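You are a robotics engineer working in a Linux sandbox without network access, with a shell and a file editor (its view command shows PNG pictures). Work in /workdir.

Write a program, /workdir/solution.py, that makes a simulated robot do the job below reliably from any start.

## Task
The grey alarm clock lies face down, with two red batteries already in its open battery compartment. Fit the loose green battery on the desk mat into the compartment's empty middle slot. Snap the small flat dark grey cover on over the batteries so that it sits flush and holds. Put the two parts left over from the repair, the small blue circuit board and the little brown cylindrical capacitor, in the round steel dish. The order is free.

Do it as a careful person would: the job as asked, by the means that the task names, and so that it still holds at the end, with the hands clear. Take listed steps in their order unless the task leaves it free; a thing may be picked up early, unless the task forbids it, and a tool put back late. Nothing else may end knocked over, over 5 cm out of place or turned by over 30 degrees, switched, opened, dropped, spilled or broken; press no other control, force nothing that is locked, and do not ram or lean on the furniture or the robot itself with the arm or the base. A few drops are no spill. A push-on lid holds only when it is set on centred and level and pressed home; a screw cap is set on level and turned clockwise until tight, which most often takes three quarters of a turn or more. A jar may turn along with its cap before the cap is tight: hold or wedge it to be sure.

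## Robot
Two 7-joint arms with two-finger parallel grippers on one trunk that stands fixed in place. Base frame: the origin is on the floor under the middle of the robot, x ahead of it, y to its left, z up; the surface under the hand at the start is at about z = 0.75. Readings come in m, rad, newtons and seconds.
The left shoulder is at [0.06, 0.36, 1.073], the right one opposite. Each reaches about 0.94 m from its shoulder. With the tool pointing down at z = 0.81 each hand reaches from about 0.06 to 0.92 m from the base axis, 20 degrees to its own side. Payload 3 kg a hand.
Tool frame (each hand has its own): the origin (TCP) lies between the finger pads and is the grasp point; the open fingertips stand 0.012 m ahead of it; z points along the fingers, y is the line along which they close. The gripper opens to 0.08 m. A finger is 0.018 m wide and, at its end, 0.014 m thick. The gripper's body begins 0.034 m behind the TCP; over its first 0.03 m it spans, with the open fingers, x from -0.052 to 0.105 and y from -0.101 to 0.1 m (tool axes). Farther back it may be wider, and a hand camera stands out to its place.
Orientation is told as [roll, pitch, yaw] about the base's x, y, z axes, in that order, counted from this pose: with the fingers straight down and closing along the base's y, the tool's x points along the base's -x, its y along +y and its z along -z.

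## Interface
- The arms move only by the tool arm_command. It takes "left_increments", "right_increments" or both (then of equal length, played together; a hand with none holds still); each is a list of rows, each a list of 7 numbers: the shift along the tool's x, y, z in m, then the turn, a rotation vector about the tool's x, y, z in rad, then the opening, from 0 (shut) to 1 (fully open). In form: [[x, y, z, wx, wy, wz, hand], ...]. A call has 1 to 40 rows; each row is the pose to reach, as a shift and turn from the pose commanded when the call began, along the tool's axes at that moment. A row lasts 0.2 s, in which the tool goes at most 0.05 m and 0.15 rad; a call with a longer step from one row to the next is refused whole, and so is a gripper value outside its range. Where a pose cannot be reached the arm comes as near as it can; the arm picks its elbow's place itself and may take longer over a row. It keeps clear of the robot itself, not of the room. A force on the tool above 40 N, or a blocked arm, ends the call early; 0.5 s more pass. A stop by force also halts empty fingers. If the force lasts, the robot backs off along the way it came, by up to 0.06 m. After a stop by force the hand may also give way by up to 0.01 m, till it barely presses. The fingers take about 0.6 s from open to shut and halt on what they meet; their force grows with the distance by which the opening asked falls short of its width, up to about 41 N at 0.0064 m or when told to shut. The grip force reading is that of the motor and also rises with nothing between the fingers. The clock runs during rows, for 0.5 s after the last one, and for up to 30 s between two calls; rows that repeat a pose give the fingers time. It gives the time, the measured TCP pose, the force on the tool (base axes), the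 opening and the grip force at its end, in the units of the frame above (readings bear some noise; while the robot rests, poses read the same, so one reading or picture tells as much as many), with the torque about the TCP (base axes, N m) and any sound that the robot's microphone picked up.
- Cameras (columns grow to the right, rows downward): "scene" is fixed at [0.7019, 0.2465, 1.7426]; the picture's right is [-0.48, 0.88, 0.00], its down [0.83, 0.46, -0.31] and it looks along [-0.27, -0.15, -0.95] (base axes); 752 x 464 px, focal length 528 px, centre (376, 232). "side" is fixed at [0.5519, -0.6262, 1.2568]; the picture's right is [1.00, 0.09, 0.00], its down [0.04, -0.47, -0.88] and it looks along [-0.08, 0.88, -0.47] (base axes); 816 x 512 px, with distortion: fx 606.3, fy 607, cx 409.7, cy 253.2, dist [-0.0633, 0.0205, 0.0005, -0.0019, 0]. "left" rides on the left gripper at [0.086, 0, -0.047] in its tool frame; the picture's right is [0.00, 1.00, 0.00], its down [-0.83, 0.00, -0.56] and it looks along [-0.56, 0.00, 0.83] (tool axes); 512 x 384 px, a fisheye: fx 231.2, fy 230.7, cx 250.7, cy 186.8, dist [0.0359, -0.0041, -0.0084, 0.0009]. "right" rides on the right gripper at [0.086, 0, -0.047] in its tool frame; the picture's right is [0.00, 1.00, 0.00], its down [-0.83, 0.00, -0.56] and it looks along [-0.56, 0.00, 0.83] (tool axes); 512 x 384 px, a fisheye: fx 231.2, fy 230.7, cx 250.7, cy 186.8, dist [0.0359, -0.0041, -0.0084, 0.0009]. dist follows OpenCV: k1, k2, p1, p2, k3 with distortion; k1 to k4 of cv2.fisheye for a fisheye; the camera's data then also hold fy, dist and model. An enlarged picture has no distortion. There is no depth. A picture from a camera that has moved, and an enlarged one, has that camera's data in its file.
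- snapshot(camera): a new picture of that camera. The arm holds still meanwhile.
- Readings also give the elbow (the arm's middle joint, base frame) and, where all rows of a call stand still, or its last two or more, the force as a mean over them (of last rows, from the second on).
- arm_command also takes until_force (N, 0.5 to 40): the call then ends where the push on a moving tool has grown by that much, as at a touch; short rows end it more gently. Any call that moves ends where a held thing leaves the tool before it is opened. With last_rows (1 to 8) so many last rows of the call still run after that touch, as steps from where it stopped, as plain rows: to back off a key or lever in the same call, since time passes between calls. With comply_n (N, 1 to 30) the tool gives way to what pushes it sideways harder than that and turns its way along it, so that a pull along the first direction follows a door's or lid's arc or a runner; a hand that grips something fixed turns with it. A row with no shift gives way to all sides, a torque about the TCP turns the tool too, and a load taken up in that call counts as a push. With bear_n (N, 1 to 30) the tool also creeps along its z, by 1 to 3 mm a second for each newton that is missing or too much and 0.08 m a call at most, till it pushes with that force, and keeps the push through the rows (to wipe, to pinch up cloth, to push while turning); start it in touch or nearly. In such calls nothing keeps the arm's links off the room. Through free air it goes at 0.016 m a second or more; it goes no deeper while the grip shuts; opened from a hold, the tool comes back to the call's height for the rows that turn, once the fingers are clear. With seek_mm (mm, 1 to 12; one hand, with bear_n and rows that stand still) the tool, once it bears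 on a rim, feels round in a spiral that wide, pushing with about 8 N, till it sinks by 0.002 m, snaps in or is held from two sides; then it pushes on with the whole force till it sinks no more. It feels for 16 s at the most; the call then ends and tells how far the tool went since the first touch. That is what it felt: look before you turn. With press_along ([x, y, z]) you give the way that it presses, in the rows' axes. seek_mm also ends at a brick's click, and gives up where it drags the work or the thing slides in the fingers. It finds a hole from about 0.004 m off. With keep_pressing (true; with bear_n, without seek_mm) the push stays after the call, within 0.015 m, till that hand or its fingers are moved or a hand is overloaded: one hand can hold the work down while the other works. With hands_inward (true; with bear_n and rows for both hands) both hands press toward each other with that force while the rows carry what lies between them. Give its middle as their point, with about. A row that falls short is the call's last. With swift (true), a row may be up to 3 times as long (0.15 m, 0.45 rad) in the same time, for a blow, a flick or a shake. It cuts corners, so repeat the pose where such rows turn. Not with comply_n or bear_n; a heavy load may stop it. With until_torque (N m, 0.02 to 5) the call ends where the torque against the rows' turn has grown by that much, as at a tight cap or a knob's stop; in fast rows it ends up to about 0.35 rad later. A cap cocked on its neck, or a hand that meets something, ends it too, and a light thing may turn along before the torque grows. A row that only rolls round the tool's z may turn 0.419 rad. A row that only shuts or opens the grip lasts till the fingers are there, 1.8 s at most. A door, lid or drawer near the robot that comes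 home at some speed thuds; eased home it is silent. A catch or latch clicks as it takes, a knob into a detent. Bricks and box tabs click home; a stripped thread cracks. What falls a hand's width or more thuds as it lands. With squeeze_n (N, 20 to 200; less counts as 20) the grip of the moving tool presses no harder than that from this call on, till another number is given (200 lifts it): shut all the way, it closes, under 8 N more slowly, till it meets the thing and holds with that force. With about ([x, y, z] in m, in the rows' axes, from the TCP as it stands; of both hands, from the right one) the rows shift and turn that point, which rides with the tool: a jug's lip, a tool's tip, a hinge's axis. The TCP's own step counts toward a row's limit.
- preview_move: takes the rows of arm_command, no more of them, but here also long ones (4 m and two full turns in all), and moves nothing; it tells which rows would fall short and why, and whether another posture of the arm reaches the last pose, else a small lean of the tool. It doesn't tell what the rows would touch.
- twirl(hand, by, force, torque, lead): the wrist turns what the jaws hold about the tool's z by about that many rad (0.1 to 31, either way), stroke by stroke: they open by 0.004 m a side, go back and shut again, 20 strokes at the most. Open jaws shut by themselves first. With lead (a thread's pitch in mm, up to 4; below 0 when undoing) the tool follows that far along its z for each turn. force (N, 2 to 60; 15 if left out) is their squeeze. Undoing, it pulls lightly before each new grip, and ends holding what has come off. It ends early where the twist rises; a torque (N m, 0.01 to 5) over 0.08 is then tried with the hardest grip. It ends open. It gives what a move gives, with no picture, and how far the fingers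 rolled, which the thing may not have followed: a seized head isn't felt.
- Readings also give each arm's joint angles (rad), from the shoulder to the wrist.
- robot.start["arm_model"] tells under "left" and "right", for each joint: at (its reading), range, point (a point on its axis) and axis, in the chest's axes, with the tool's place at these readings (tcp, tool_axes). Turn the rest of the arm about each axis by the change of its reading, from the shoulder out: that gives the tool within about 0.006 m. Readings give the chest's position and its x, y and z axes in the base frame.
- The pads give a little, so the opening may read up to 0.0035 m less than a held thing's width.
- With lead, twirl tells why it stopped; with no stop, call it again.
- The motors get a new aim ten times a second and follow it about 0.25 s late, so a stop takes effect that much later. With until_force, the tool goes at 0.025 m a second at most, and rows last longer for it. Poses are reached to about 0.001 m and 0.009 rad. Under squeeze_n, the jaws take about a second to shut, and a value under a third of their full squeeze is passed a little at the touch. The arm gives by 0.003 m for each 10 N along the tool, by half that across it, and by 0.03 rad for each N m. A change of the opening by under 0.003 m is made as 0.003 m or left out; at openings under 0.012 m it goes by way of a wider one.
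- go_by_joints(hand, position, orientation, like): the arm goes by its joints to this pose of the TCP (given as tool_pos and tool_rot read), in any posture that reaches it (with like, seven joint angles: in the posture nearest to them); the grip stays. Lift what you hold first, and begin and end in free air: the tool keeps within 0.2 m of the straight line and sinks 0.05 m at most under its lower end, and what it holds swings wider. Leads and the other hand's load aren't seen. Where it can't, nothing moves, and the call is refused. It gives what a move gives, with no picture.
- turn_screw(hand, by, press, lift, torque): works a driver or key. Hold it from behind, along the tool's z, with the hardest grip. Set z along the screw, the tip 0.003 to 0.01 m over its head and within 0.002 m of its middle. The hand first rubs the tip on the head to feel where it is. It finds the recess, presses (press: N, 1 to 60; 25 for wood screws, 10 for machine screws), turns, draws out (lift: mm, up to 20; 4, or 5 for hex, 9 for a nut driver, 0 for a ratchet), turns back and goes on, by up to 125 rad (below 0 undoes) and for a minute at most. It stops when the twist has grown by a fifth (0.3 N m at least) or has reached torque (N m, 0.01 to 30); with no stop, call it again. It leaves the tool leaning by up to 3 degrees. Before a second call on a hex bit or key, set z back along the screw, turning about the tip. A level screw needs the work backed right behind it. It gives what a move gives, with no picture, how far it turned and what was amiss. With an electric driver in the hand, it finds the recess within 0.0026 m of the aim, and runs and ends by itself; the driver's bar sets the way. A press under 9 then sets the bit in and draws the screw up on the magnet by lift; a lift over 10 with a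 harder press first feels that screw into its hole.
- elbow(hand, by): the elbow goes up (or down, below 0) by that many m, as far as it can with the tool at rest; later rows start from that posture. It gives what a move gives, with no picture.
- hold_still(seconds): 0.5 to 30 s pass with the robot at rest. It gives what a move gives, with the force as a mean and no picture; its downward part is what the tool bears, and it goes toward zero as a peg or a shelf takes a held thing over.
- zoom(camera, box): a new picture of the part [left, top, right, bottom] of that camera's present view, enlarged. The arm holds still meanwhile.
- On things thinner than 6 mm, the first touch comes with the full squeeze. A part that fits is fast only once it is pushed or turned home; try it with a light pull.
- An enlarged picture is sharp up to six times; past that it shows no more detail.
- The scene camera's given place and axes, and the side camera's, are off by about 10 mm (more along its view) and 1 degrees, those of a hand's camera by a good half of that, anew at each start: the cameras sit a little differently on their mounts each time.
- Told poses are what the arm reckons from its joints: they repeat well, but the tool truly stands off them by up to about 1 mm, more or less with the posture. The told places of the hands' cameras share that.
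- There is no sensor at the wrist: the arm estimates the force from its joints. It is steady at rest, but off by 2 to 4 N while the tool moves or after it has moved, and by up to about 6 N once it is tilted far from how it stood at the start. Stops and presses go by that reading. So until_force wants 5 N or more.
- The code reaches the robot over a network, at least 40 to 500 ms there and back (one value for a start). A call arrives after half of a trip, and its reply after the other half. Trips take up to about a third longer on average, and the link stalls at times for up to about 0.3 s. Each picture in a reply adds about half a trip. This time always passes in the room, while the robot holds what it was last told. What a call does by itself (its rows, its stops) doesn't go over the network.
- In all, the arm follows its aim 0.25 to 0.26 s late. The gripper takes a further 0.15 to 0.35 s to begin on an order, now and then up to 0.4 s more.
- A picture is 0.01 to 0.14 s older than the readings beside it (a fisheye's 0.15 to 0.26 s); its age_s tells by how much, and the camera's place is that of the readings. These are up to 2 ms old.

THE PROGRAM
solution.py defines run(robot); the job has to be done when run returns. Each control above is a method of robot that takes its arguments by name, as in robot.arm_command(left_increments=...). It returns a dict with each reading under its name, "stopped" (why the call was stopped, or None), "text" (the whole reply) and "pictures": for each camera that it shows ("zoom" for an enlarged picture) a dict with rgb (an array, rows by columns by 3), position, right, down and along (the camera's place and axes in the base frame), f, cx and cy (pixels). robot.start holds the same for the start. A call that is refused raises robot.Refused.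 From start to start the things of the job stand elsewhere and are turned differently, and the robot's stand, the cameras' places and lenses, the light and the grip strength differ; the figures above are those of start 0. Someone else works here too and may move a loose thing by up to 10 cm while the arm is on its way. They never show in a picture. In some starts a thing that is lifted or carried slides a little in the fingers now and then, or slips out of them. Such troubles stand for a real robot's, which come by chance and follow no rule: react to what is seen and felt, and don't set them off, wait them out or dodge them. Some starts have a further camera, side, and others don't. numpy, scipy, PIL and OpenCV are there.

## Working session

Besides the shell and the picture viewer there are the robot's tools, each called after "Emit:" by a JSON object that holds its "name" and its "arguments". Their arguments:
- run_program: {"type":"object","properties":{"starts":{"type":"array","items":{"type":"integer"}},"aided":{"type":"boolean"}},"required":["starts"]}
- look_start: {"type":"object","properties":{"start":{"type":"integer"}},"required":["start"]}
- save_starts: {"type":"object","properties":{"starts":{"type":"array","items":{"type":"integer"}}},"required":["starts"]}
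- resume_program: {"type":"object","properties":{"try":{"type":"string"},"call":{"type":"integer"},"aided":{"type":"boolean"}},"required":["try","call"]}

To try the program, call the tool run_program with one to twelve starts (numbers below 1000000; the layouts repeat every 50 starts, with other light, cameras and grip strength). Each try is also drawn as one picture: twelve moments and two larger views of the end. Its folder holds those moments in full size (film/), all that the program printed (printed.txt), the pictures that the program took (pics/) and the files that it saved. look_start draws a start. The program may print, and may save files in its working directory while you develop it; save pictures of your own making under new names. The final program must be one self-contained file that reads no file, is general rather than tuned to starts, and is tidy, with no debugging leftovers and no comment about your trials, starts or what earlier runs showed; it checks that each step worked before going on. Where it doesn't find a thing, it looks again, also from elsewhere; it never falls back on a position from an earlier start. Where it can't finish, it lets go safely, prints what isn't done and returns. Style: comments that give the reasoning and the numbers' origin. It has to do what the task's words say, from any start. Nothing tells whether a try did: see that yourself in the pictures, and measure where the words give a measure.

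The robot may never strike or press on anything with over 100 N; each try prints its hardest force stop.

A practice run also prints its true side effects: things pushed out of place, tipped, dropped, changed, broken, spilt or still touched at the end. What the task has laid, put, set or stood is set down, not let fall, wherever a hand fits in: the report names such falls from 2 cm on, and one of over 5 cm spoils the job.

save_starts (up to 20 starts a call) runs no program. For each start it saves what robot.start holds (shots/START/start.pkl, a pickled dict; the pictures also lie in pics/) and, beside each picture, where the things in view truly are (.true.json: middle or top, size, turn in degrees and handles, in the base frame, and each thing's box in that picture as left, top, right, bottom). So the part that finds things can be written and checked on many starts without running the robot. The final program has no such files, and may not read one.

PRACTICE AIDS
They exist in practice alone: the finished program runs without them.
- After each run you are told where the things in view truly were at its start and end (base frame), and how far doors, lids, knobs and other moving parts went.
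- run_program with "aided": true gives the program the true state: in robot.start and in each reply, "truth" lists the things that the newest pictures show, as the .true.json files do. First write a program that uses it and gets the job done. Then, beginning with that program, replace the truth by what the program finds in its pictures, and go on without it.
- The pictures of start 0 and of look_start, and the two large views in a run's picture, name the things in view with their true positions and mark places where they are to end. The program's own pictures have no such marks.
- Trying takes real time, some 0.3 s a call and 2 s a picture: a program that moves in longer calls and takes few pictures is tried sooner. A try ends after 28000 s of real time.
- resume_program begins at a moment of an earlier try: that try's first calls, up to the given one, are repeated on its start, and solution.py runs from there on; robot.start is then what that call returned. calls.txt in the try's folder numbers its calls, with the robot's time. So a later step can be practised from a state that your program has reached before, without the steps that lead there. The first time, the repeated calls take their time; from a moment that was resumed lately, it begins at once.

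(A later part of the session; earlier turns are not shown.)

Emit:
{"name": "run_program", "arguments": {"starts": [2007,2008,2009,2010,2020,2022,2023,2024,2025,2026,2027,2028], "aided": true}}

```text
start 2007: the program ran to its end; ended at 382 s after 236 calls; force stops 0; side effects: none; picture: runs/041_start2007/film.png
truly, at the start (base frame, m): small battery middle [0.422, -0.079, 0.758], turned 76.0 degrees; centre clock battery slot top [0.553, 0.275, 0.779], turned -95.0 degrees; alarm clock middle [0.555, 0.296, 0.772], turned -95.0 degrees; salvaged circuit board middle [0.512, -0.112, 0.757], turned -1.0 degrees; steel parts dish middle [0.633, -0.03, 0.774], turned 0.0 degrees; capacitor middle [0.424, 0.06, 0.759], turned -180.0 degrees; monitor power button middle [0.87, 0.023, 0.963], slid to -0.0 (shut 0.0, open 0.002); alt key middle [0.619, 0.447, 0.782], slid to -0.0 (shut 0.0, open 0.004); space key middle [0.617, 0.375, 0.782], slid to -0.0 (shut 0.0, open 0.004); test lead plug middle [0.436, 0.34, 0.787], turned -5.0 degrees; sys key middle [0.62, 0.47, 0.782], slid to -0.0 (shut 0.0, open 0.004); range dial middle [0.431, 0.375, 0.783], turned to 135.0 degrees (shut 0.0, open 270.0); c key middle [0.638, 0.415, 0.782], slid to -0.0 (shut 0.0, open 0.004); v key middle [0.637, 0.396, 0.782], slid to -0.0 (shut 0.0, open 0.004); x key middle [0.638, 0.434, 0.782], slid to -0.0 (shut 0.0, open 0.004); b key middle [0.636, 0.377, 0.782], slid to -0.0 (shut 0.0, open 0.004)
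truly, at the end (base frame, m): small battery middle [0.556, 0.276, 0.784], turned -95.0 degrees; centre clock battery slot top [0.557, 0.276, 0.779], turned -95.0 degrees; alarm clock middle [0.558, 0.296, 0.772], turned -95.0 degrees; salvaged circuit board middle [0.648, -0.026, 0.771], turned -75.0 degrees; steel parts dish middle [0.633, -0.03, 0.774], turned 0.0 degrees; capacitor middle [0.609, -0.044, 0.773], turned 105.0 degrees; range dial middle [0.431, 0.375, 0.783], turned to 135.0 degrees (shut 0.0, open 270.0); test lead plug middle [0.436, 0.34, 0.787], turned -5.0 degrees; multimeter middle [0.431, 0.379, 0.766], turned -5.0 degrees; test lead plug middle [0.435, 0.326, 0.787], turned -5.0 degrees; fine brush middle [0.486, 0.555, 0.756], turned -22.0 degrees; test probe middle [0.507, 0.371, 0.759], turned -88.0 degrees; sys key middle [0.62, 0.47, 0.782], slid to -0.0 (shut 0.0, open 0.004); ctrl key middle [0.621, 0.494, 0.782], slid to -0.0 (shut 0.0, open 0.004); alt key middle [0.62, 0.447, 0.782], slid to -0.0 (shut 0.0, open 0.004); shift key middle [0.64, 0.484, 0.782], slid to -0.0 (shut 0.0, open 0.004)
truly, parts that move: monitor power button slides from 0 (shut) to 2 (open) mm: -0 at the start, -0 to -0 on the way, -0 at the end; alt key slides from 0 (shut) to 4 (open) mm: -0 at the start, -0 to -0 on the way, -0 at the end; space key slides from 0 (shut) to 4 (open) mm: -0 at the start, -0 to -0 on the way, -0 at the end; sys key slides from 0 (shut) to 4 (open) mm: -0 at the start, -0 to -0 on the way, -0 at the end; range dial turns from 0 (shut) to 270 (open) degrees: 135 at the start, 135 to 135 on the way, 135 at the end; c key slides from 0 (shut) to 4 (open) mm: -0 at the start, -0 to -0 on the way, -0 at the end; v key slides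 from 0 (shut) to 4 (open) mm: -0 at the start, -0 to -0 on the way, -0 at the end; x key slides from 0 (shut) to 4 (open) mm: -0 at the start, -0 to -0 on the way, -0 at the end

start 2008: the program ran to its end; ended at 420 s after 257 calls; force stops 0; side effects: none; picture: runs/041_start2008/film.png
truly, at the start (base frame, m): small battery middle [0.607, 0.034, 0.758], turned -58.0 degrees; centre clock battery slot top [0.653, 0.275, 0.779], turned -95.0 degrees; alarm clock middle [0.655, 0.296, 0.772], turned -95.0 degrees; salvaged circuit board middle [0.487, -0.153, 0.757], turned 28.0 degrees; steel parts dish middle [0.714, -0.128, 0.774], turned -8.0 degrees; capacitor middle [0.554, 0.026, 0.759], turned -72.0 degrees; test lead plug middle [0.536, 0.34, 0.787], turned -5.0 degrees; range dial middle [0.531, 0.375, 0.783], turned to 135.0 degrees (shut 0.0, open 270.0); test lead plug middle [0.535, 0.327, 0.787], turned -5.0 degrees; multimeter middle [0.531, 0.379, 0.766], turned -5.0 degrees; ribbon cable middle [0.617, 0.296, 0.777], its own corners [[0.614, 0.304, 0.762], [0.614, 0.287, 0.762], [0.627, 0.288, 0.788], [0.628, 0.305, 0.788]], 53% lying open; test probe middle [0.607, 0.371, 0.759], turned -88.0 degrees; small battery middle [0.641, 0.277, 0.785], turned -92.0 degrees; small battery middle [0.664, 0.275, 0.785], turned -92.0 degrees; clock circuit board middle [0.599, 0.29, 0.757], turned -90.0 degrees; space key middle [0.717, 0.375, 0.782], slid to -0.0 (shut 0.0, open 0.004)
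truly, at the end (base frame, m): small battery middle [0.655, 0.274, 0.784], turned -95.0 degrees; centre clock battery slot top [0.655, 0.274, 0.779], turned -95.0 degrees; alarm clock middle [0.657, 0.295, 0.772], turned -95.0 degrees; salvaged circuit board middle [0.731, -0.124, 0.771], turned -86.0 degrees; steel parts dish middle [0.714, -0.128, 0.774], turned -8.0 degrees; capacitor middle [0.688, -0.138, 0.773], turned 95.0 degrees; range dial middle [0.531, 0.375, 0.783], turned to 135.0 degrees (shut 0.0, open 270.0); test lead plug middle [0.536, 0.34, 0.787], turned -5.0 degrees; multimeter middle [0.531, 0.379, 0.766], turned -5.0 degrees; test lead plug middle [0.535, 0.327, 0.787], turned -5.0 degrees; fine brush middle [0.586, 0.555, 0.756], turned -22.0 degrees; test probe middle [0.607, 0.371, 0.759], turned -88.0 degrees; test lead middle [0.475, 0.449, 0.694]; ribbon cable middle [0.619, 0.296, 0.778], its own corners [[0.616, 0.305, 0.762], [0.616, 0.288, 0.762], [0.629, 0.286, 0.788], [0.63, 0.303, 0.788]], 51% lying open; clock circuit board middle [0.601, 0.29, 0.757], turned -90.0 degrees; sys key middle [0.72, 0.471, 0.782], slid to -0.0 (shut 0.0, open 0.004)
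truly, parts that move: range dial turns from 0 (shut) to 270 (open) degrees: 135 at the start, 135 to 135 on the way, 135 at the end; space key slides from 0 (shut) to 4 (open) mm: -0 at the start, -0 to -0 on the way, -0 at the end; monitor power button slides from 0 (shut) to 2 (open) mm: -0 at the start, -0 to -0 on the way, -0 at the end; keypad enter key slides from 0 (shut) to 4 (open) mm: -0 at the start, -0 to -0 on the way, -0 at the end; keypad plus key slides from 0 (shut) to 4 (open) mm: -0 at the start, -0 to -0 on the way, -0 at the end; menu mouse button slides from 0 (shut) to 1 (open) mm: -0 at the start, -0 to -0 on the way, -0 at the end; scroll wheel turns from 0 (shut) to 360 (open) degrees: -0 at the start, -0 to -0 on the way, -0 at the end; keypad period key slides from 0 (shut) to 4 (open) mm: -0 at the start, -0 to -0 on the way, -0 at the end

start 2009: the program ran to its end; ended at 438 s after 233 calls; force stops 0; side effects: none; picture: runs/041_start2009/film.png
truly, at the start (base frame, m): small battery middle [0.436, -0.028, 0.758], turned 52.0 degrees; centre clock battery slot top [0.553, 0.225, 0.779], turned -95.0 degrees; alarm clock middle [0.555, 0.246, 0.772], turned -95.0 degrees; salvaged circuit board middle [0.376, -0.131, 0.757], turned 157.0 degrees; steel parts dish middle [0.63, -0.1, 0.774], turned -90.0 degrees; capacitor middle [0.529, -0.051, 0.759], turned -81.0 degrees; test lead plug middle [0.436, 0.29, 0.787], turned -5.0 degrees; test lead plug middle [0.435, 0.277, 0.787], turned -5.0 degrees; range dial middle [0.431, 0.325, 0.783], turned to 135.0 degrees (shut 0.0, open 270.0); ribbon cable middle [0.517, 0.246, 0.777], its own corners [[0.514, 0.254, 0.762], [0.514, 0.237, 0.762],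 [0.527, 0.238, 0.788], [0.528, 0.255, 0.788]], 53% lying open; small battery middle [0.541, 0.227, 0.785], turned -92.0 degrees; small battery middle [0.564, 0.225, 0.785], turned -92.0 degrees; test probe middle [0.507, 0.321, 0.759], turned -88.0 degrees; multimeter middle [0.431, 0.329, 0.766], turned -5.0 degrees; space key middle [0.617, 0.325, 0.782], slid to -0.0 (shut 0.0, open 0.004); second alt key middle [0.615, 0.254, 0.782], slid to -0.0 (shut 0.0, open 0.004)
truly, at the end (base frame, m): small battery middle [0.555, 0.227, 0.784], turned -95.0 degrees; centre clock battery slot top [0.554, 0.227, 0.779], turned -95.0 degrees; alarm clock middle [0.556, 0.248, 0.772], turned -95.0 degrees; salvaged circuit board middle [0.647, -0.098, 0.771], turned 100.0 degrees; steel parts dish middle [0.63, -0.1, 0.774], turned -90.0 degrees; capacitor middle [0.604, -0.113, 0.773], turned 100.0 degrees; fine brush middle [0.486, 0.505, 0.756], turned -22.0 degrees; range dial middle [0.431, 0.325, 0.783], turned to 135.0 degrees (shut 0.0, open 270.0); ctrl key middle [0.621, 0.444, 0.782], slid to -0.0 (shut 0.0, open 0.004); multimeter middle [0.431, 0.329, 0.766], turned -5.0 degrees; test lead plug middle [0.436, 0.29, 0.787], turned -5.0 degrees; sys key middle [0.62, 0.421, 0.782], slid to -0.0 (shut 0.0, open 0.004); alt key middle [0.619, 0.397, 0.782], slid to -0.0 (shut 0.0, open 0.004); test lead plug middle [0.435, 0.277, 0.787], turned -5.0 degrees; shift key middle [0.64, 0.434, 0.782], slid to -0.0 (shut 0.0, open 0.004); test probe middle [0.507, 0.321, 0.759], turned -88.0 degrees
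truly, parts that move: range dial turns from 0 (shut) to 270 (open) degrees: 135 at the start, 135 to 135 on the way, 135 at the end; space key slides from 0 (shut) to 4 (open) mm: -0 at the start, -0 to -0 on the way, -0 at the end; second alt key slides from 0 (shut) to 4 (open) mm: -0 at the start, -0 to -0 on the way, -0 at the end; menu mouse button slides from 0 (shut) to 1 (open) mm: -0 at the start, -0 to -0 on the way, -0 at the end; keypad enter key slides from 0 (shut) to 4 (open) mm: -0 at the start, -0 to -0 on the way, -0 at the end; scroll wheel turns from 0 (shut) to 360 (open) degrees: -0 at the start, -0 to -0 on the way, -0 at the end; keypad period key slides from 0 (shut) to 4 (open) mm: -0 at the start, -0 to -0 on the way, -0 at the end; keypad plus key slides from 0 (shut) to 4 (open) mm: -0 at the start, -0 to -0 on the way, -0 at the end

start 2010: the program ran to its end; ended at 406 s after 233 calls; force stops 0; side effects: none; picture: runs/041_start2010/film.png
truly, at the start (base frame, m): small battery middle [0.466, -0.005, 0.758], turned 7.0 degrees; centre clock battery slot top [0.603, 0.225, 0.779], turned -95.0 degrees; alarm clock middle [0.605, 0.246, 0.772], turned -95.0 degrees; salvaged circuit board middle [0.543, -0.205, 0.757], turned 37.0 degrees; steel parts dish middle [0.688, -0.129, 0.774], turned 70.0 degrees; capacitor middle [0.547, -0.004, 0.759], turned 168.0 degrees; test lead plug middle [0.486, 0.29, 0.787], turned -5.0 degrees; test lead plug middle [0.485, 0.277, 0.787], turned -5.0 degrees; range dial middle [0.481, 0.325, 0.783], turned to 135.0 degrees (shut 0.0, open 270.0); multimeter middle [0.481, 0.329, 0.766], turned -5.0 degrees; ribbon cable middle [0.567, 0.246, 0.777], its own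 corners [[0.564, 0.254, 0.762], [0.564, 0.237, 0.762], [0.577, 0.238, 0.788], [0.578, 0.255, 0.788]], 53% lying open; keypad enter key middle [0.668, 0.037, 0.782], slid to -0.0 (shut 0.0, open 0.004); test probe middle [0.557, 0.321, 0.759], turned -88.0 degrees; menu mouse button middle [0.585, 0.044, 0.775], slid to -0.0 (shut 0.0, open 0.001); clock circuit board middle [0.549, 0.24, 0.757], turned -90.0 degrees; small battery middle [0.591, 0.227, 0.785], turned -92.0 degrees
truly, at the end (base frame, m): small battery middle [0.605, 0.226, 0.784], turned -95.0 degrees; centre clock battery slot top [0.605, 0.226, 0.779], turned -95.0 degrees; alarm clock middle [0.607, 0.247, 0.772], turned -95.0 degrees; salvaged circuit board middle [0.705, -0.127, 0.771], turned -85.0 degrees; steel parts dish middle [0.688, -0.129, 0.774], turned 70.0 degrees; capacitor middle [0.662, -0.141, 0.773], turned 96.0 degrees; fine brush middle [0.536, 0.505, 0.756], turned -22.0 degrees; range dial middle [0.481, 0.325, 0.783], turned to 135.0 degrees (shut 0.0, open 270.0); multimeter middle [0.481, 0.329, 0.766], turned -5.0 degrees; test lead plug middle [0.486, 0.29, 0.787], turned -5.0 degrees; test lead plug middle [0.485, 0.277, 0.787], turned -5.0 degrees; test probe middle [0.557, 0.321, 0.759], turned -88.0 degrees; phone middle [0.523, 0.65, 0.758], turned -70.0 degrees; ctrl key middle [0.671, 0.444, 0.782], slid to -0.0 (shut 0.0, open 0.004); computer power button middle [0.705, -0.503, 1.121], slid to -0.0 (shut 0.0, open 0.002); phone charger middle [0.497, 0.74, 0.818], turned -90.0 degrees
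truly, parts that move: range dial turns from 0 (shut) to 270 (open) degrees: 135 at the start, 135 to 135 on the way, 135 at the end; keypad enter key slides from 0 (shut) to 4 (open) mm: -0 at the start, -0 to -0 on the way, -0 at the end; menu mouse button slides from 0 (shut) to 1 (open) mm: -0 at the start, -0 to -0 on the way, -0 at the end; keypad period key slides from 0 (shut) to 4 (open) mm: -0 at the start, -0 to -0 on the way, -0 at the end; keypad plus key slides from 0 (shut) to 4 (open) mm: -0 at the start, -0 to -0 on the way, -0 at the end; scroll wheel turns from 0 (shut) to 360 (open) degrees: -0 at the start, -0 to -0 on the way, -0 at the end; keypad three key slides from 0 (shut) to 4 (open) mm: -0 at the start, -0 to -0 on the way, -0 at the end; keypad six key slides from 0 (shut) to 4 (open) mm: -0 at the start, -0 to -0 on the way, -0 at the end

start 2020: the program ran to its end; ended at 466 s after 249 calls; force stops 0; side effects: none; picture: runs/041_start2020/film.png
truly, at the start (base frame, m): small battery middle [0.511, -0.238, 0.758], turned 12.0 degrees; centre clock battery slot top [0.603, 0.175, 0.779], turned -95.0 degrees; alarm clock middle [0.605, 0.196, 0.772], turned -95.0 degrees; salvaged circuit board middle [0.57, -0.224, 0.757], turned -177.0 degrees; steel parts dish middle [0.706, -0.163, 0.774], turned -8.0 degrees; capacitor middle [0.553, -0.065, 0.759], turned -151.0 degrees; plastic jug middle [0.634, -0.413, 0.818], turned -10.0 degrees; space key middle [0.667, 0.275, 0.782], slid to -0.0 (shut 0.0, open 0.004); b key middle [0.686, 0.277, 0.782], slid to -0.0 (shut 0.0, open 0.004); n key middle [0.686, 0.258, 0.782], slid to -0.0 (shut 0.0, open 0.004); v key middle [0.687, 0.296, 0.782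], slid to -0.0 (shut 0.0, open 0.004); m key middle [0.685, 0.239, 0.782], slid to -0.0 (shut 0.0, open 0.004); c key middle [0.688, 0.315, 0.782], slid to -0.0 (shut 0.0, open 0.004); alt key middle [0.669, 0.347, 0.782], slid to -0.0 (shut 0.0, open 0.004); h key middle [0.705, 0.267, 0.782], slid to -0.0 (shut 0.0, open 0.004); g key middle [0.706, 0.286, 0.782], slid to -0.0 (shut 0.0, open 0.004)
truly, at the end (base frame, m): small battery middle [0.605, 0.174, 0.784], turned -95.0 degrees; centre clock battery slot top [0.606, 0.174, 0.779], turned -95.0 degrees; alarm clock middle [0.607, 0.195, 0.772], turned -95.0 degrees; salvaged circuit board middle [0.722, -0.163, 0.771], turned 92.0 degrees; steel parts dish middle [0.706, -0.163, 0.774], turned -8.0 degrees; capacitor middle [0.68, -0.172, 0.773], turned 92.0 degrees; fine brush middle [0.536, 0.455, 0.756], turned -22.0 degrees; phone charger middle [0.497, 0.689, 0.818], turned -90.0 degrees; phone middle [0.523, 0.599, 0.758], turned -70.0 degrees; lamp adaptor middle [0.531, 0.689, 0.822], turned -90.0 degrees; travel adaptor middle [0.449, 0.686, 0.798], turned -90.0 degrees; range dial middle [0.481, 0.275, 0.783], turned to 135.0 degrees (shut 0.0, open 270.0); lamp lead middle [0.576, 0.685, 0.812]; multimeter middle [0.481, 0.279, 0.766], turned -5.0 degrees; test lead plug middle [0.486, 0.24, 0.787], turned -5.0 degrees; computer power button middle [0.705, -0.553, 1.121], slid to -0.0 (shut 0.0, open 0.002)
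truly, parts that move: space key slides from 0 (shut) to 4 (open) mm: -0 at the start, -0 to -0 on the way, -0 at the end; b key slides from 0 (shut) to 4 (open) mm: -0 at the start, -0 to -0 on the way, -0 at the end; n key slides from 0 (shut) to 4 (open) mm: -0 at the start, -0 to -0 on the way, -0 at the end; v key slides from 0 (shut) to 4 (open) mm: -0 at the start, -0 to -0 on the way, -0 at the end; m key slides from 0 (shut) to 4 (open) mm: -0 at the start, -0 to -0 on the way, -0 at the end; c key slides from 0 (shut) to 4 (open) mm: -0 at the start, -0 to -0 on the way, -0 at the end; alt key slides from 0 (shut) to 4 (open) mm: -0 at the start, -0 to -0 on the way, -0 at the end; h key slides from 0 (shut) to 4 (open) mm: -0 at the start, -0 to -0 on the way, -0 at the end

start 2022: the program ran to its end; ended at 411 s after 259 calls; force stops 0; side effects: none; picture: runs/041_start2022/film.png
truly, at the start (base frame, m): small battery middle [0.434, 0.022, 0.758], turned -127.0 degrees; centre clock battery slot top [0.603, 0.275, 0.779], turned -95.0 degrees; alarm clock middle [0.605, 0.296, 0.772], turned -95.0 degrees; salvaged circuit board middle [0.488, -0.156, 0.757], turned -81.0 degrees; steel parts dish middle [0.68, -0.05, 0.774], turned -90.0 degrees; capacitor middle [0.54, -0.017, 0.759], turned 123.0 degrees; test lead plug middle [0.486, 0.34, 0.787], turned -5.0 degrees; range dial middle [0.481, 0.375, 0.783], turned to 135.0 degrees (shut 0.0, open 270.0); test lead plug middle [0.485, 0.326, 0.787], turned -5.0 degrees; multimeter middle [0.481, 0.379, 0.766], turned -5.0 degrees; test probe middle [0.557, 0.371, 0.759], turned -88.0 degrees; ribbon cable middle [0.567, 0.296, 0.777], its own corners [[0.564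, 0.304, 0.762], [0.564, 0.287, 0.762], [0.577, 0.287, 0.788], [0.578, 0.304, 0.788]], 53% lying open; space key middle [0.667, 0.375, 0.782], slid to -0.0 (shut 0.0, open 0.004); alt key middle [0.669, 0.447, 0.782], slid to -0.0 (shut 0.0, open 0.004); small battery middle [0.591, 0.277, 0.785], turned -92.0 degrees; sys key middle [0.67, 0.47, 0.782], slid to -0.0 (shut 0.0, open 0.004)
truly, at the end (base frame, m): small battery middle [0.604, 0.277, 0.784], turned -95.0 degrees; centre clock battery slot top [0.605, 0.277, 0.779], turned -95.0 degrees; alarm clock middle [0.607, 0.298, 0.772], turned -95.0 degrees; salvaged circuit board middle [0.697, -0.049, 0.771], turned 101.0 degrees; steel parts dish middle [0.681, -0.05, 0.774], turned -90.0 degrees; capacitor middle [0.654, -0.064, 0.773], turned 101.0 degrees; range dial middle [0.481, 0.375, 0.783], turned to 135.0 degrees (shut 0.0, open 270.0); test lead plug middle [0.486, 0.34, 0.787], turned -5.0 degrees; multimeter middle [0.481, 0.379, 0.766], turned -5.0 degrees; test lead plug middle [0.485, 0.326, 0.787], turned -5.0 degrees; fine brush middle [0.536, 0.555, 0.756], turned -22.0 degrees; test probe middle [0.557, 0.371, 0.759], turned -88.0 degrees; sys key middle [0.67, 0.47, 0.782], slid to -0.0 (shut 0.0, open 0.004); ribbon cable middle [0.568, 0.299, 0.778], its own corners [[0.564, 0.308, 0.762], [0.565, 0.291, 0.762], [0.579, 0.29, 0.788], [0.58, 0.307, 0.788]], 54% lying open; ctrl key middle [0.671, 0.494, 0.782], slid to -0.0 (shut 0.0, open 0.004); alt key middle [0.669, 0.447, 0.782], slid to -0.0 (shut 0.0, open 0.004)
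truly, parts that move: range dial turns from 0 (shut) to 270 (open) degrees: 135 at the start, 135 to 135 on the way, 135 at the end; space key slides from 0 (shut) to 4 (open) mm: -0 at the start, -0 to -0 on the way, -0 at the end; alt key slides from 0 (shut) to 4 (open) mm: -0 at the start, -0 to -0 on the way, -0 at the end; sys key slides from 0 (shut) to 4 (open) mm: -0 at the start, -0 to -0 on the way, -0 at the end; ctrl key slides from 0 (shut) to 4 (open) mm: -0 at the start, -0 to -0 on the way, -0 at the end; monitor power button slides from 0 (shut) to 2 (open) mm: -0 at the start, -0 to -0 on the way, -0 at the end; keypad plus key slides from 0 (shut) to 4 (open) mm: -0 at the start, -0 to -0 on the way, -0 at the end; menu mouse button slides from 0 (shut) to 1 (open) mm: -0 at the start, -0 to -0 on the way, -0 at the end

start 2023: the program ran to its end; ended at 459 s after 269 calls; force stops 0; side effects: none; picture: runs/041_start2023/film.png
truly, at the start (base frame, m): small battery middle [0.483, 0.006, 0.758], turned -90.0 degrees; centre clock battery slot top [0.653, 0.275, 0.779], turned -95.0 degrees; alarm clock middle [0.655, 0.296, 0.772], turned -95.0 degrees; salvaged circuit board middle [0.603, -0.07, 0.757], turned 127.0 degrees; steel parts dish middle [0.73, -0.05, 0.774], turned -90.0 degrees; capacitor middle [0.601, 0.006, 0.759], turned 80.0 degrees; test lead plug middle [0.536, 0.34, 0.787], turned -5.0 degrees; test lead plug middle [0.535, 0.327, 0.787], turned -5.0 degrees; range dial middle [0.531, 0.375, 0.783], turned to 135.0 degrees (shut 0.0, open 270.0); multimeter middle [0.531, 0.379, 0.766], turned -5.0 degrees; ribbon cable middle [0.617, 0.296, 0.777], its own corners [[0.614, 0.304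, 0.762], [0.614, 0.287, 0.762], [0.627, 0.288, 0.788], [0.628, 0.305, 0.788]], 53% lying open; test probe middle [0.607, 0.371, 0.759], turned -88.0 degrees; small battery middle [0.641, 0.277, 0.785], turned -92.0 degrees; clock circuit board middle [0.599, 0.29, 0.757], turned -90.0 degrees; small battery middle [0.664, 0.275, 0.785], turned -92.0 degrees; space key middle [0.717, 0.375, 0.782], slid to -0.0 (shut 0.0, open 0.004)
truly, at the end (base frame, m): small battery middle [0.652, 0.273, 0.784], turned -95.0 degrees; centre clock battery slot top [0.652, 0.273, 0.779], turned -95.0 degrees; alarm clock middle [0.654, 0.293, 0.772], turned -95.0 degrees; salvaged circuit board middle [0.747, -0.049, 0.771], turned 100.0 degrees; steel parts dish middle [0.73, -0.05, 0.774], turned -90.0 degrees; capacitor middle [0.702, -0.045, 0.773], turned -80.0 degrees; range dial middle [0.531, 0.375, 0.783], turned to 135.0 degrees (shut 0.0, open 270.0); test lead plug middle [0.536, 0.34, 0.787], turned -5.0 degrees; multimeter middle [0.531, 0.379, 0.766], turned -5.0 degrees; test lead plug middle [0.535, 0.327, 0.787], turned -5.0 degrees; fine brush middle [0.586, 0.555, 0.756], turned -22.0 degrees; test probe middle [0.607, 0.371, 0.759], turned -88.0 degrees; test lead middle [0.475, 0.449, 0.694]; ribbon cable middle [0.616, 0.294, 0.777], its own corners [[0.615, 0.304, 0.762], [0.614, 0.287, 0.762], [0.626, 0.285, 0.788], [0.627, 0.302, 0.788]], 48% lying open; sys key middle [0.72, 0.471, 0.782], slid to -0.0 (shut 0.0, open 0.004); ctrl key middle [0.721, 0.494, 0.782], slid to -0.0 (shut 0.0, open 0.004)
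truly, parts that move: range dial turns from 0 (shut) to 270 (open) degrees: 135 at the start, 135 to 135 on the way, 135 at the end; space key slides from 0 (shut) to 4 (open) mm: -0 at the start, -0 to -0 on the way, -0 at the end; monitor power button slides from 0 (shut) to 2 (open) mm: -0 at the start, -0 to -0 on the way, -0 at the end; keypad enter key slides from 0 (shut) to 4 (open) mm: -0 at the start, -0 to -0 on the way, -0 at the end; keypad plus key slides from 0 (shut) to 4 (open) mm: -0 at the start, -0 to -0 on the way, -0 at the end; menu mouse button slides from 0 (shut) to 1 (open) mm: -0 at the start, -0 to -0 on the way, -0 at the end; scroll wheel turns from 0 (shut) to 360 (open) degrees: -0 at the start, -0 to -0 on the way, -0 at the end; keypad period key slides from 0 (shut) to 4 (open) mm: -0 at the start, -0 to -0 on the way, -0 at the end

start 2024: the program ran to its end; ended at 442 s after 283 calls; force stops 0; side effects: salvaged circuit board was let fall 3 cm into its place; picture: runs/041_start2024/film.png
truly, at the start (base frame, m): small battery middle [0.417, -0.067, 0.758], turned 59.0 degrees; centre clock battery slot top [0.603, 0.225, 0.779], turned -95.0 degrees; alarm clock middle [0.605, 0.246, 0.772], turned -95.0 degrees; salvaged circuit board middle [0.479, -0.158, 0.757], turned 95.0 degrees; steel parts dish middle [0.705, -0.114, 0.774], turned 5.0 degrees; capacitor middle [0.569, -0.07, 0.759], turned 167.0 degrees; range dial middle [0.481, 0.325, 0.783], turned to 135.0 degrees (shut 0.0, open 270.0); test lead plug middle [0.486, 0.29, 0.787], turned -5.0 degrees; test lead plug middle [0.485, 0.276, 0.787], turned -5.0 degrees; multimeter middle [0.481, 0.329, 0.766], turned -5.0 degrees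; test probe middle [0.557, 0.321, 0.759], turned -88.0 degrees; ribbon cable middle [0.567, 0.246, 0.777], its own corners [[0.564, 0.254, 0.762], [0.564, 0.237, 0.762], [0.577, 0.237, 0.788], [0.578, 0.254, 0.788]], 53% lying open; alt key middle [0.669, 0.397, 0.782], slid to -0.0 (shut 0.0, open 0.004); space key middle [0.667, 0.325, 0.782], slid to -0.0 (shut 0.0, open 0.004); small battery middle [0.591, 0.227, 0.785], turned -92.0 degrees; sys key middle [0.67, 0.42, 0.782], slid to -0.0 (shut 0.0, open 0.004)
truly, at the end (base frame, m): small battery middle [0.607, 0.224, 0.784], turned -95.0 degrees; centre clock battery slot top [0.607, 0.224, 0.779], turned -95.0 degrees; alarm clock middle [0.608, 0.245, 0.772], turned -95.0 degrees; salvaged circuit board middle [0.671, -0.129, 0.771], turned -63.0 degrees; steel parts dish middle [0.705, -0.114, 0.774], turned 5.0 degrees; capacitor middle [0.735, -0.121, 0.773], turned 96.0 degrees; fine brush middle [0.536, 0.505, 0.756], turned -22.0 degrees; range dial middle [0.481, 0.325, 0.783], turned to 135.0 degrees (shut 0.0, open 270.0); multimeter middle [0.481, 0.329, 0.766], turned -5.0 degrees; test lead plug middle [0.486, 0.29, 0.787], turned -5.0 degrees; test lead plug middle [0.485, 0.276, 0.787], turned -5.0 degrees; test probe middle [0.557, 0.321, 0.759], turned -88.0 degrees; phone middle [0.523, 0.649, 0.758], turned -70.0 degrees; ctrl key middle [0.671, 0.444, 0.782], slid to -0.0 (shut 0.0, open 0.004); phone charger middle [0.497, 0.739, 0.818], turned -90.0 degrees; sys key middle [0.67, 0.42, 0.782], slid to -0.0 (shut 0.0, open 0.004)
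truly, parts that move: range dial turns from 0 (shut) to 270 (open) degrees: 135 at the start, 135 to 135 on the way, 135 at the end; alt key slides from 0 (shut) to 4 (open) mm: -0 at the start, -0 to -0 on the way, -0 at the end; space key slides from 0 (shut) to 4 (open) mm: -0 at the start, -0 to -0 on the way, -0 at the end; sys key slides from 0 (shut) to 4 (open) mm: -0 at the start, -0 to -0 on the way, -0 at the end; monitor power button slides from 0 (shut) to 2 (open) mm: -0 at the start, -0 to -0 on the way, -0 at the end; ctrl key slides from 0 (shut) to 4 (open) mm: -0 at the start, -0 to -0 on the way, -0 at the end; menu mouse button slides from 0 (shut) to 1 (open) mm: -0 at the start, -0 to -0 on the way, -0 at the end; keypad enter key slides from 0 (shut) to 4 (open) mm: -0 at the start, -0 to -0 on the way, -0 at the end

start 2025: the program ran to its end; ended at 434 s after 269 calls; force stops 0; side effects: none; picture: runs/041_start2025/film.png
truly, at the start (base frame, m): small battery middle [0.479, -0.171, 0.758], turned -84.0 degrees; centre clock battery slot top [0.603, 0.225, 0.779], turned -95.0 degrees; alarm clock middle [0.605, 0.246, 0.772], turned -95.0 degrees; salvaged circuit board middle [0.55, -0.143, 0.757], turned 70.0 degrees; steel parts dish middle [0.68, -0.1, 0.774], turned -90.0 degrees; capacitor middle [0.516, -0.082, 0.759], turned 123.0 degrees; small battery middle [0.614, 0.224, 0.785], turned -92.0 degrees; small battery middle [0.591, 0.227, 0.785], turned -92.0 degrees; second alt key middle [0.665, 0.254, 0.782], slid to -0.0 (shut 0.0, open 0.004); space key middle [0.667, 0.325, 0.782], slid to -0.0 (shut 0.0, open 0.004); m key middle [0.685, 0.289, 0.782], slid to -0.0 (shut 0.0, open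 0.004); comma key middle [0.685, 0.27, 0.782], slid to -0.0 (shut 0.0, open 0.004); n key middle [0.686, 0.308, 0.782], slid to -0.0 (shut 0.0, open 0.004); fn key middle [0.664, 0.23, 0.782], slid to -0.0 (shut 0.0, open 0.004); ribbon cable middle [0.567, 0.246, 0.777], its own corners [[0.564, 0.254, 0.762], [0.564, 0.237, 0.762], [0.577, 0.237, 0.788], [0.578, 0.254, 0.788]], 53% lying open; period key middle [0.684, 0.251, 0.782], slid to -0.0 (shut 0.0, open 0.004)
truly, at the end (base frame, m): small battery middle [0.605, 0.225, 0.784], turned -95.0 degrees; centre clock battery slot top [0.605, 0.225, 0.779], turned -95.0 degrees; alarm clock middle [0.607, 0.246, 0.772], turned -95.0 degrees; salvaged circuit board middle [0.696, -0.098, 0.771], turned -83.0 degrees; steel parts dish middle [0.68, -0.1, 0.774], turned -90.0 degrees; capacitor middle [0.654, -0.113, 0.773], turned 98.0 degrees; fine brush middle [0.536, 0.505, 0.756], turned -22.0 degrees; range dial middle [0.481, 0.325, 0.783], turned to 135.0 degrees (shut 0.0, open 270.0); multimeter middle [0.481, 0.329, 0.766], turned -5.0 degrees; test lead plug middle [0.486, 0.29, 0.787], turned -5.0 degrees; test lead plug middle [0.485, 0.276, 0.787], turned -5.0 degrees; phone power button middle [0.548, 0.62, 0.759], slid to -0.0 (shut 0.0, open 0.001); test probe middle [0.557, 0.321, 0.759], turned -88.0 degrees; phone middle [0.523, 0.649, 0.758], turned -70.0 degrees; ctrl key middle [0.671, 0.444, 0.782], slid to -0.0 (shut 0.0, open 0.004); phone charger middle [0.497, 0.739, 0.818], turned -90.0 degrees
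truly, parts that move: second alt key slides from 0 (shut) to 4 (open) mm: -0 at the start, -0 to -0 on the way, -0 at the end; space key slides from 0 (shut) to 4 (open) mm: -0 at the start, -0 to -0 on the way, -0 at the end; m key slides from 0 (shut) to 4 (open) mm: -0 at the start, -0 to -0 on the way, -0 at the end; comma key slides from 0 (shut) to 4 (open) mm: -0 at the start, -0 to -0 on the way, -0 at the end; n key slides from 0 (shut) to 4 (open) mm: -0 at the start, -0 to -0 on the way, -0 at the end; fn key slides from 0 (shut) to 4 (open) mm: -0 at the start, -0 to -0 on the way, -0 at the end; period key slides from 0 (shut) to 4 (open) mm: -0 at the start, -0 to -0 on the way, -0 at the end; range dial turns from 0 (shut) to 270 (open) degrees: 135 at the start, 135 to 135 on the way, 135 at the end

start 2026: the program ran to its end; ended at 381 s after 246 calls; force stops 0; side effects: none; picture: runs/041_start2026/film.png
truly, at the start (base frame, m): small battery middle [0.448, -0.209, 0.758], turned 1.0 degrees; centre clock battery slot top [0.603, 0.225, 0.779], turned -95.0 degrees; alarm clock middle [0.605, 0.246, 0.772], turned -95.0 degrees; salvaged circuit board middle [0.448, -0.159, 0.757], turned -143.0 degrees; steel parts dish middle [0.611, -0.124, 0.774], turned 15.0 degrees; capacitor middle [0.531, -0.001, 0.759], turned -163.0 degrees; test lead plug middle [0.486, 0.29, 0.787], turned -5.0 degrees; range dial middle [0.481, 0.325, 0.783], turned to 135.0 degrees (shut 0.0, open 270.0); test lead plug middle [0.485, 0.276, 0.787], turned -5.0 degrees; multimeter middle [0.481, 0.329, 0.766], turned -5.0 degrees; ribbon cable middle [0.567, 0.246, 0.777], its own corners [[0.564, 0.254, 0.762], [0.564, 0.237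, 0.762], [0.577, 0.237, 0.788], [0.578, 0.254, 0.788]], 53% lying open; test probe middle [0.557, 0.321, 0.759], turned -88.0 degrees; small battery middle [0.591, 0.227, 0.785], turned -92.0 degrees; space key middle [0.667, 0.325, 0.782], slid to -0.0 (shut 0.0, open 0.004); menu mouse button middle [0.585, 0.044, 0.775], slid to -0.0 (shut 0.0, open 0.001); small battery middle [0.614, 0.224, 0.785], turned -92.0 degrees
truly, at the end (base frame, m): small battery middle [0.604, 0.23, 0.784], turned -95.0 degrees; centre clock battery slot top [0.604, 0.23, 0.779], turned -95.0 degrees; alarm clock middle [0.606, 0.251, 0.772], turned -95.0 degrees; salvaged circuit board middle [0.631, -0.12, 0.771], turned 98.0 degrees; steel parts dish middle [0.613, -0.124, 0.774], turned 16.0 degrees; capacitor middle [0.587, -0.136, 0.773], turned 98.0 degrees; fine brush middle [0.536, 0.505, 0.756], turned -22.0 degrees; range dial middle [0.481, 0.325, 0.783], turned to 135.0 degrees (shut 0.0, open 270.0); multimeter middle [0.481, 0.329, 0.766], turned -5.0 degrees; test lead plug middle [0.486, 0.29, 0.787], turned -5.0 degrees; test lead plug middle [0.485, 0.276, 0.787], turned -5.0 degrees; test probe middle [0.557, 0.321, 0.759], turned -88.0 degrees; phone middle [0.523, 0.649, 0.758], turned -70.0 degrees; ctrl key middle [0.671, 0.444, 0.782], slid to -0.0 (shut 0.0, open 0.004); phone charger middle [0.497, 0.739, 0.818], turned -90.0 degrees; computer power button middle [0.705, -0.503, 1.121], slid to -0.0 (shut 0.0, open 0.002)
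truly, parts that move: range dial turns from 0 (shut) to 270 (open) degrees: 135 at the start, 135 to 135 on the way, 135 at the end; space key slides from 0 (shut) to 4 (open) mm: -0 at the start, -0 to -0 on the way, -0 at the end; menu mouse button slides from 0 (shut) to 1 (open) mm: -0 at the start, -0 to -0 on the way, -0 at the end; keypad enter key slides from 0 (shut) to 4 (open) mm: -0 at the start, -0 to -0 on the way, -0 at the end; scroll wheel turns from 0 (shut) to 360 (open) degrees: -0 at the start, -0 to -0 on the way, -0 at the end; monitor power button slides from 0 (shut) to 2 (open) mm: -0 at the start, -0 to -0 on the way, -0 at the end; keypad plus key slides from 0 (shut) to 4 (open) mm: -0 at the start, -0 to -0 on the way, -0 at the end; keypad minus key slides from 0 (shut) to 4 (open) mm: -0 at the start, -0 to -0 on the way, -0 at the end

start 2027: the program ran to its end; ended at 377 s after 240 calls; force stops 0; side effects: none; picture: runs/041_start2027/film.png
truly, at the start (base frame, m): small battery middle [0.422, -0.116, 0.758], turned 85.0 degrees; centre clock battery slot top [0.553, 0.225, 0.779], turned -95.0 degrees; alarm clock middle [0.555, 0.246, 0.772], turned -95.0 degrees; salvaged circuit board middle [0.379, -0.118, 0.757], turned 84.0 degrees; steel parts dish middle [0.63, -0.1, 0.774], turned -90.0 degrees; capacitor middle [0.411, -0.053, 0.759], turned -49.0 degrees; test lead plug middle [0.436, 0.29, 0.787], turned -5.0 degrees; test lead plug middle [0.435, 0.276, 0.787], turned -5.0 degrees; range dial middle [0.431, 0.325, 0.783], turned to 135.0 degrees (shut 0.0, open 270.0); ribbon cable middle [0.517, 0.246, 0.777], its own corners [[0.514, 0.254, 0.762], [0.514, 0.237, 0.762], [0.527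, 0.237, 0.788], [0.528, 0.254, 0.788]], 53% lying open; small battery middle [0.541, 0.227, 0.785], turned -92.0 degrees; multimeter middle [0.431, 0.329, 0.766], turned -5.0 degrees; small battery middle [0.564, 0.224, 0.785], turned -92.0 degrees; test probe middle [0.507, 0.321, 0.759], turned -88.0 degrees; clock circuit board middle [0.499, 0.239, 0.757], turned -90.0 degrees; plastic jug middle [0.584, -0.363, 0.818], turned -10.0 degrees
truly, at the end (base frame, m): small battery middle [0.554, 0.225, 0.784], turned -95.0 degrees; centre clock battery slot top [0.554, 0.225, 0.779], turned -94.0 degrees; alarm clock middle [0.556, 0.246, 0.772], turned -94.0 degrees; salvaged circuit board middle [0.644, -0.087, 0.771], turned -80.0 degrees; steel parts dish middle [0.63, -0.1, 0.774], turned -90.0 degrees; capacitor middle [0.602, -0.097, 0.773], turned -81.0 degrees; fine brush middle [0.486, 0.505, 0.756], turned -22.0 degrees; range dial middle [0.431, 0.325, 0.783], turned to 135.0 degrees (shut 0.0, open 270.0); ctrl key middle [0.621, 0.444, 0.782], slid to -0.0 (shut 0.0, open 0.004); multimeter middle [0.431, 0.329, 0.766], turned -5.0 degrees; sys key middle [0.62, 0.42, 0.782], slid to -0.0 (shut 0.0, open 0.004); test lead plug middle [0.436, 0.29, 0.787], turned -5.0 degrees; alt key middle [0.619, 0.397, 0.782], slid to -0.0 (shut 0.0, open 0.004); shift key middle [0.64, 0.434, 0.782], slid to -0.0 (shut 0.0, open 0.004); test probe middle [0.507, 0.321, 0.759], turned -88.0 degrees; test lead plug middle [0.435, 0.276, 0.787], turned -5.0 degrees
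truly, parts that move: range dial turns from 0 (shut) to 270 (open) degrees: 135 at the start, 135 to 135 on the way, 135 at the end; ctrl key slides from 0 (shut) to 4 (open) mm: -0 at the start, -0 to -0 on the way, -0 at the end; sys key slides from 0 (shut) to 4 (open) mm: -0 at the start, -0 to -0 on the way, -0 at the end; alt key slides from 0 (shut) to 4 (open) mm: -0 at the start, -0 to -0 on the way, -0 at the end; shift key slides from 0 (shut) to 4 (open) mm: -0 at the start, -0 to -0 on the way, -0 at the end; keypad enter key slides from 0 (shut) to 4 (open) mm: -0 at the start, -0 to -0 on the way, -0 at the end; monitor power button slides from 0 (shut) to 2 (open) mm: -0 at the start, -0 to -0 on the way, -0 at the end; keypad minus key slides from 0 (shut) to 4 (open) mm: -0 at the start, -0 to -0 on the way, -0 at the end

start 2028: the program ran to its end; ended at 426 s after 263 calls; force stops 0; side effects: none; picture: runs/041_start2028/film.png
truly, at the start (base frame, m): small battery middle [0.522, -0.156, 0.758], turned 101.0 degrees; centre clock battery slot top [0.603, 0.275, 0.779], turned -95.0 degrees; alarm clock middle [0.605, 0.296, 0.772], turned -95.0 degrees; salvaged circuit board middle [0.426, -0.108, 0.757], turned -31.0 degrees; steel parts dish middle [0.664, -0.033, 0.774], turned -89.0 degrees; capacitor middle [0.565, 0.035, 0.759], turned -90.0 degrees; test lead plug middle [0.485, 0.326, 0.787], turned -5.0 degrees; test lead plug middle [0.486, 0.34, 0.787], turned -5.0 degrees; small battery middle [0.591, 0.277, 0.785], turned -92.0 degrees; ribbon cable middle [0.567, 0.296, 0.777], its own corners [[0.564, 0.304, 0.762], [0.564, 0.287, 0.762], [0.577, 0.287, 0.788], [0.578, 0.304, 0.788]], 53%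 lying open; small battery middle [0.614, 0.274, 0.785], turned -92.0 degrees; range dial middle [0.481, 0.375, 0.783], turned to 135.0 degrees (shut 0.0, open 270.0); flat brush middle [0.579, 0.206, 0.774], turned 171.0 degrees; clock circuit board middle [0.549, 0.289, 0.757], turned -90.0 degrees; multimeter middle [0.481, 0.379, 0.766], turned -5.0 degrees; fn key middle [0.664, 0.28, 0.782], slid to -0.0 (shut 0.0, open 0.004)
truly, at the end (base frame, m): small battery middle [0.605, 0.275, 0.784], turned -95.0 degrees; centre clock battery slot top [0.605, 0.275, 0.779], turned -95.0 degrees; alarm clock middle [0.607, 0.295, 0.772], turned -95.0 degrees; salvaged circuit board middle [0.682, -0.029, 0.771], turned -77.0 degrees; steel parts dish middle [0.664, -0.033, 0.774], turned -89.0 degrees; capacitor middle [0.641, -0.048, 0.773], turned 103.0 degrees; range dial middle [0.481, 0.375, 0.783], turned to 135.0 degrees (shut 0.0, open 270.0); test lead plug middle [0.486, 0.34, 0.787], turned -5.0 degrees; multimeter middle [0.481, 0.379, 0.766], turned -5.0 degrees; test lead plug middle [0.485, 0.326, 0.787], turned -5.0 degrees; fine brush middle [0.536, 0.555, 0.756], turned -22.0 degrees; test probe middle [0.557, 0.371, 0.759], turned -88.0 degrees; sys key middle [0.67, 0.47, 0.782], slid to -0.0 (shut 0.0, open 0.004); ctrl key middle [0.671, 0.494, 0.782], slid to -0.0 (shut 0.0, open 0.004); alt key middle [0.669, 0.447, 0.782], slid to -0.0 (shut 0.0, open 0.004); ribbon cable middle [0.569, 0.296, 0.778], its own corners [[0.565, 0.305, 0.762], [0.565, 0.288, 0.762], [0.579, 0.287, 0.788], [0.58, 0.304, 0.788]], 58% lying open
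truly, parts that move: range dial turns from 0 (shut) to 270 (open) degrees: 135 at the start, 135 to 135 on the way, 135 at the end; fn key slides from 0 (shut) to 4 (open) mm: -0 at the start, -0 to -0 on the way, -0 at the end; sys key slides from 0 (shut) to 4 (open) mm: -0 at the start, -0 to -0 on the way, -0 at the end; ctrl key slides from 0 (shut) to 4 (open) mm: -0 at the start, -0 to -0 on the way, -0 at the end; alt key slides from 0 (shut) to 4 (open) mm: -0 at the start, -0 to -0 on the way, -0 at the end; monitor power button slides from 0 (shut) to 2 (open) mm: -0 at the start, -0 to -0 on the way, -0 at the end; keypad plus key slides from 0 (shut) to 4 (open) mm: -0 at the start, -0 to -0 on the way, -0 at the end; menu mouse button slides from 0 (shut) to 1 (open) mm: -0 at the start, -0 to -0 on the way, -0 at the end
```

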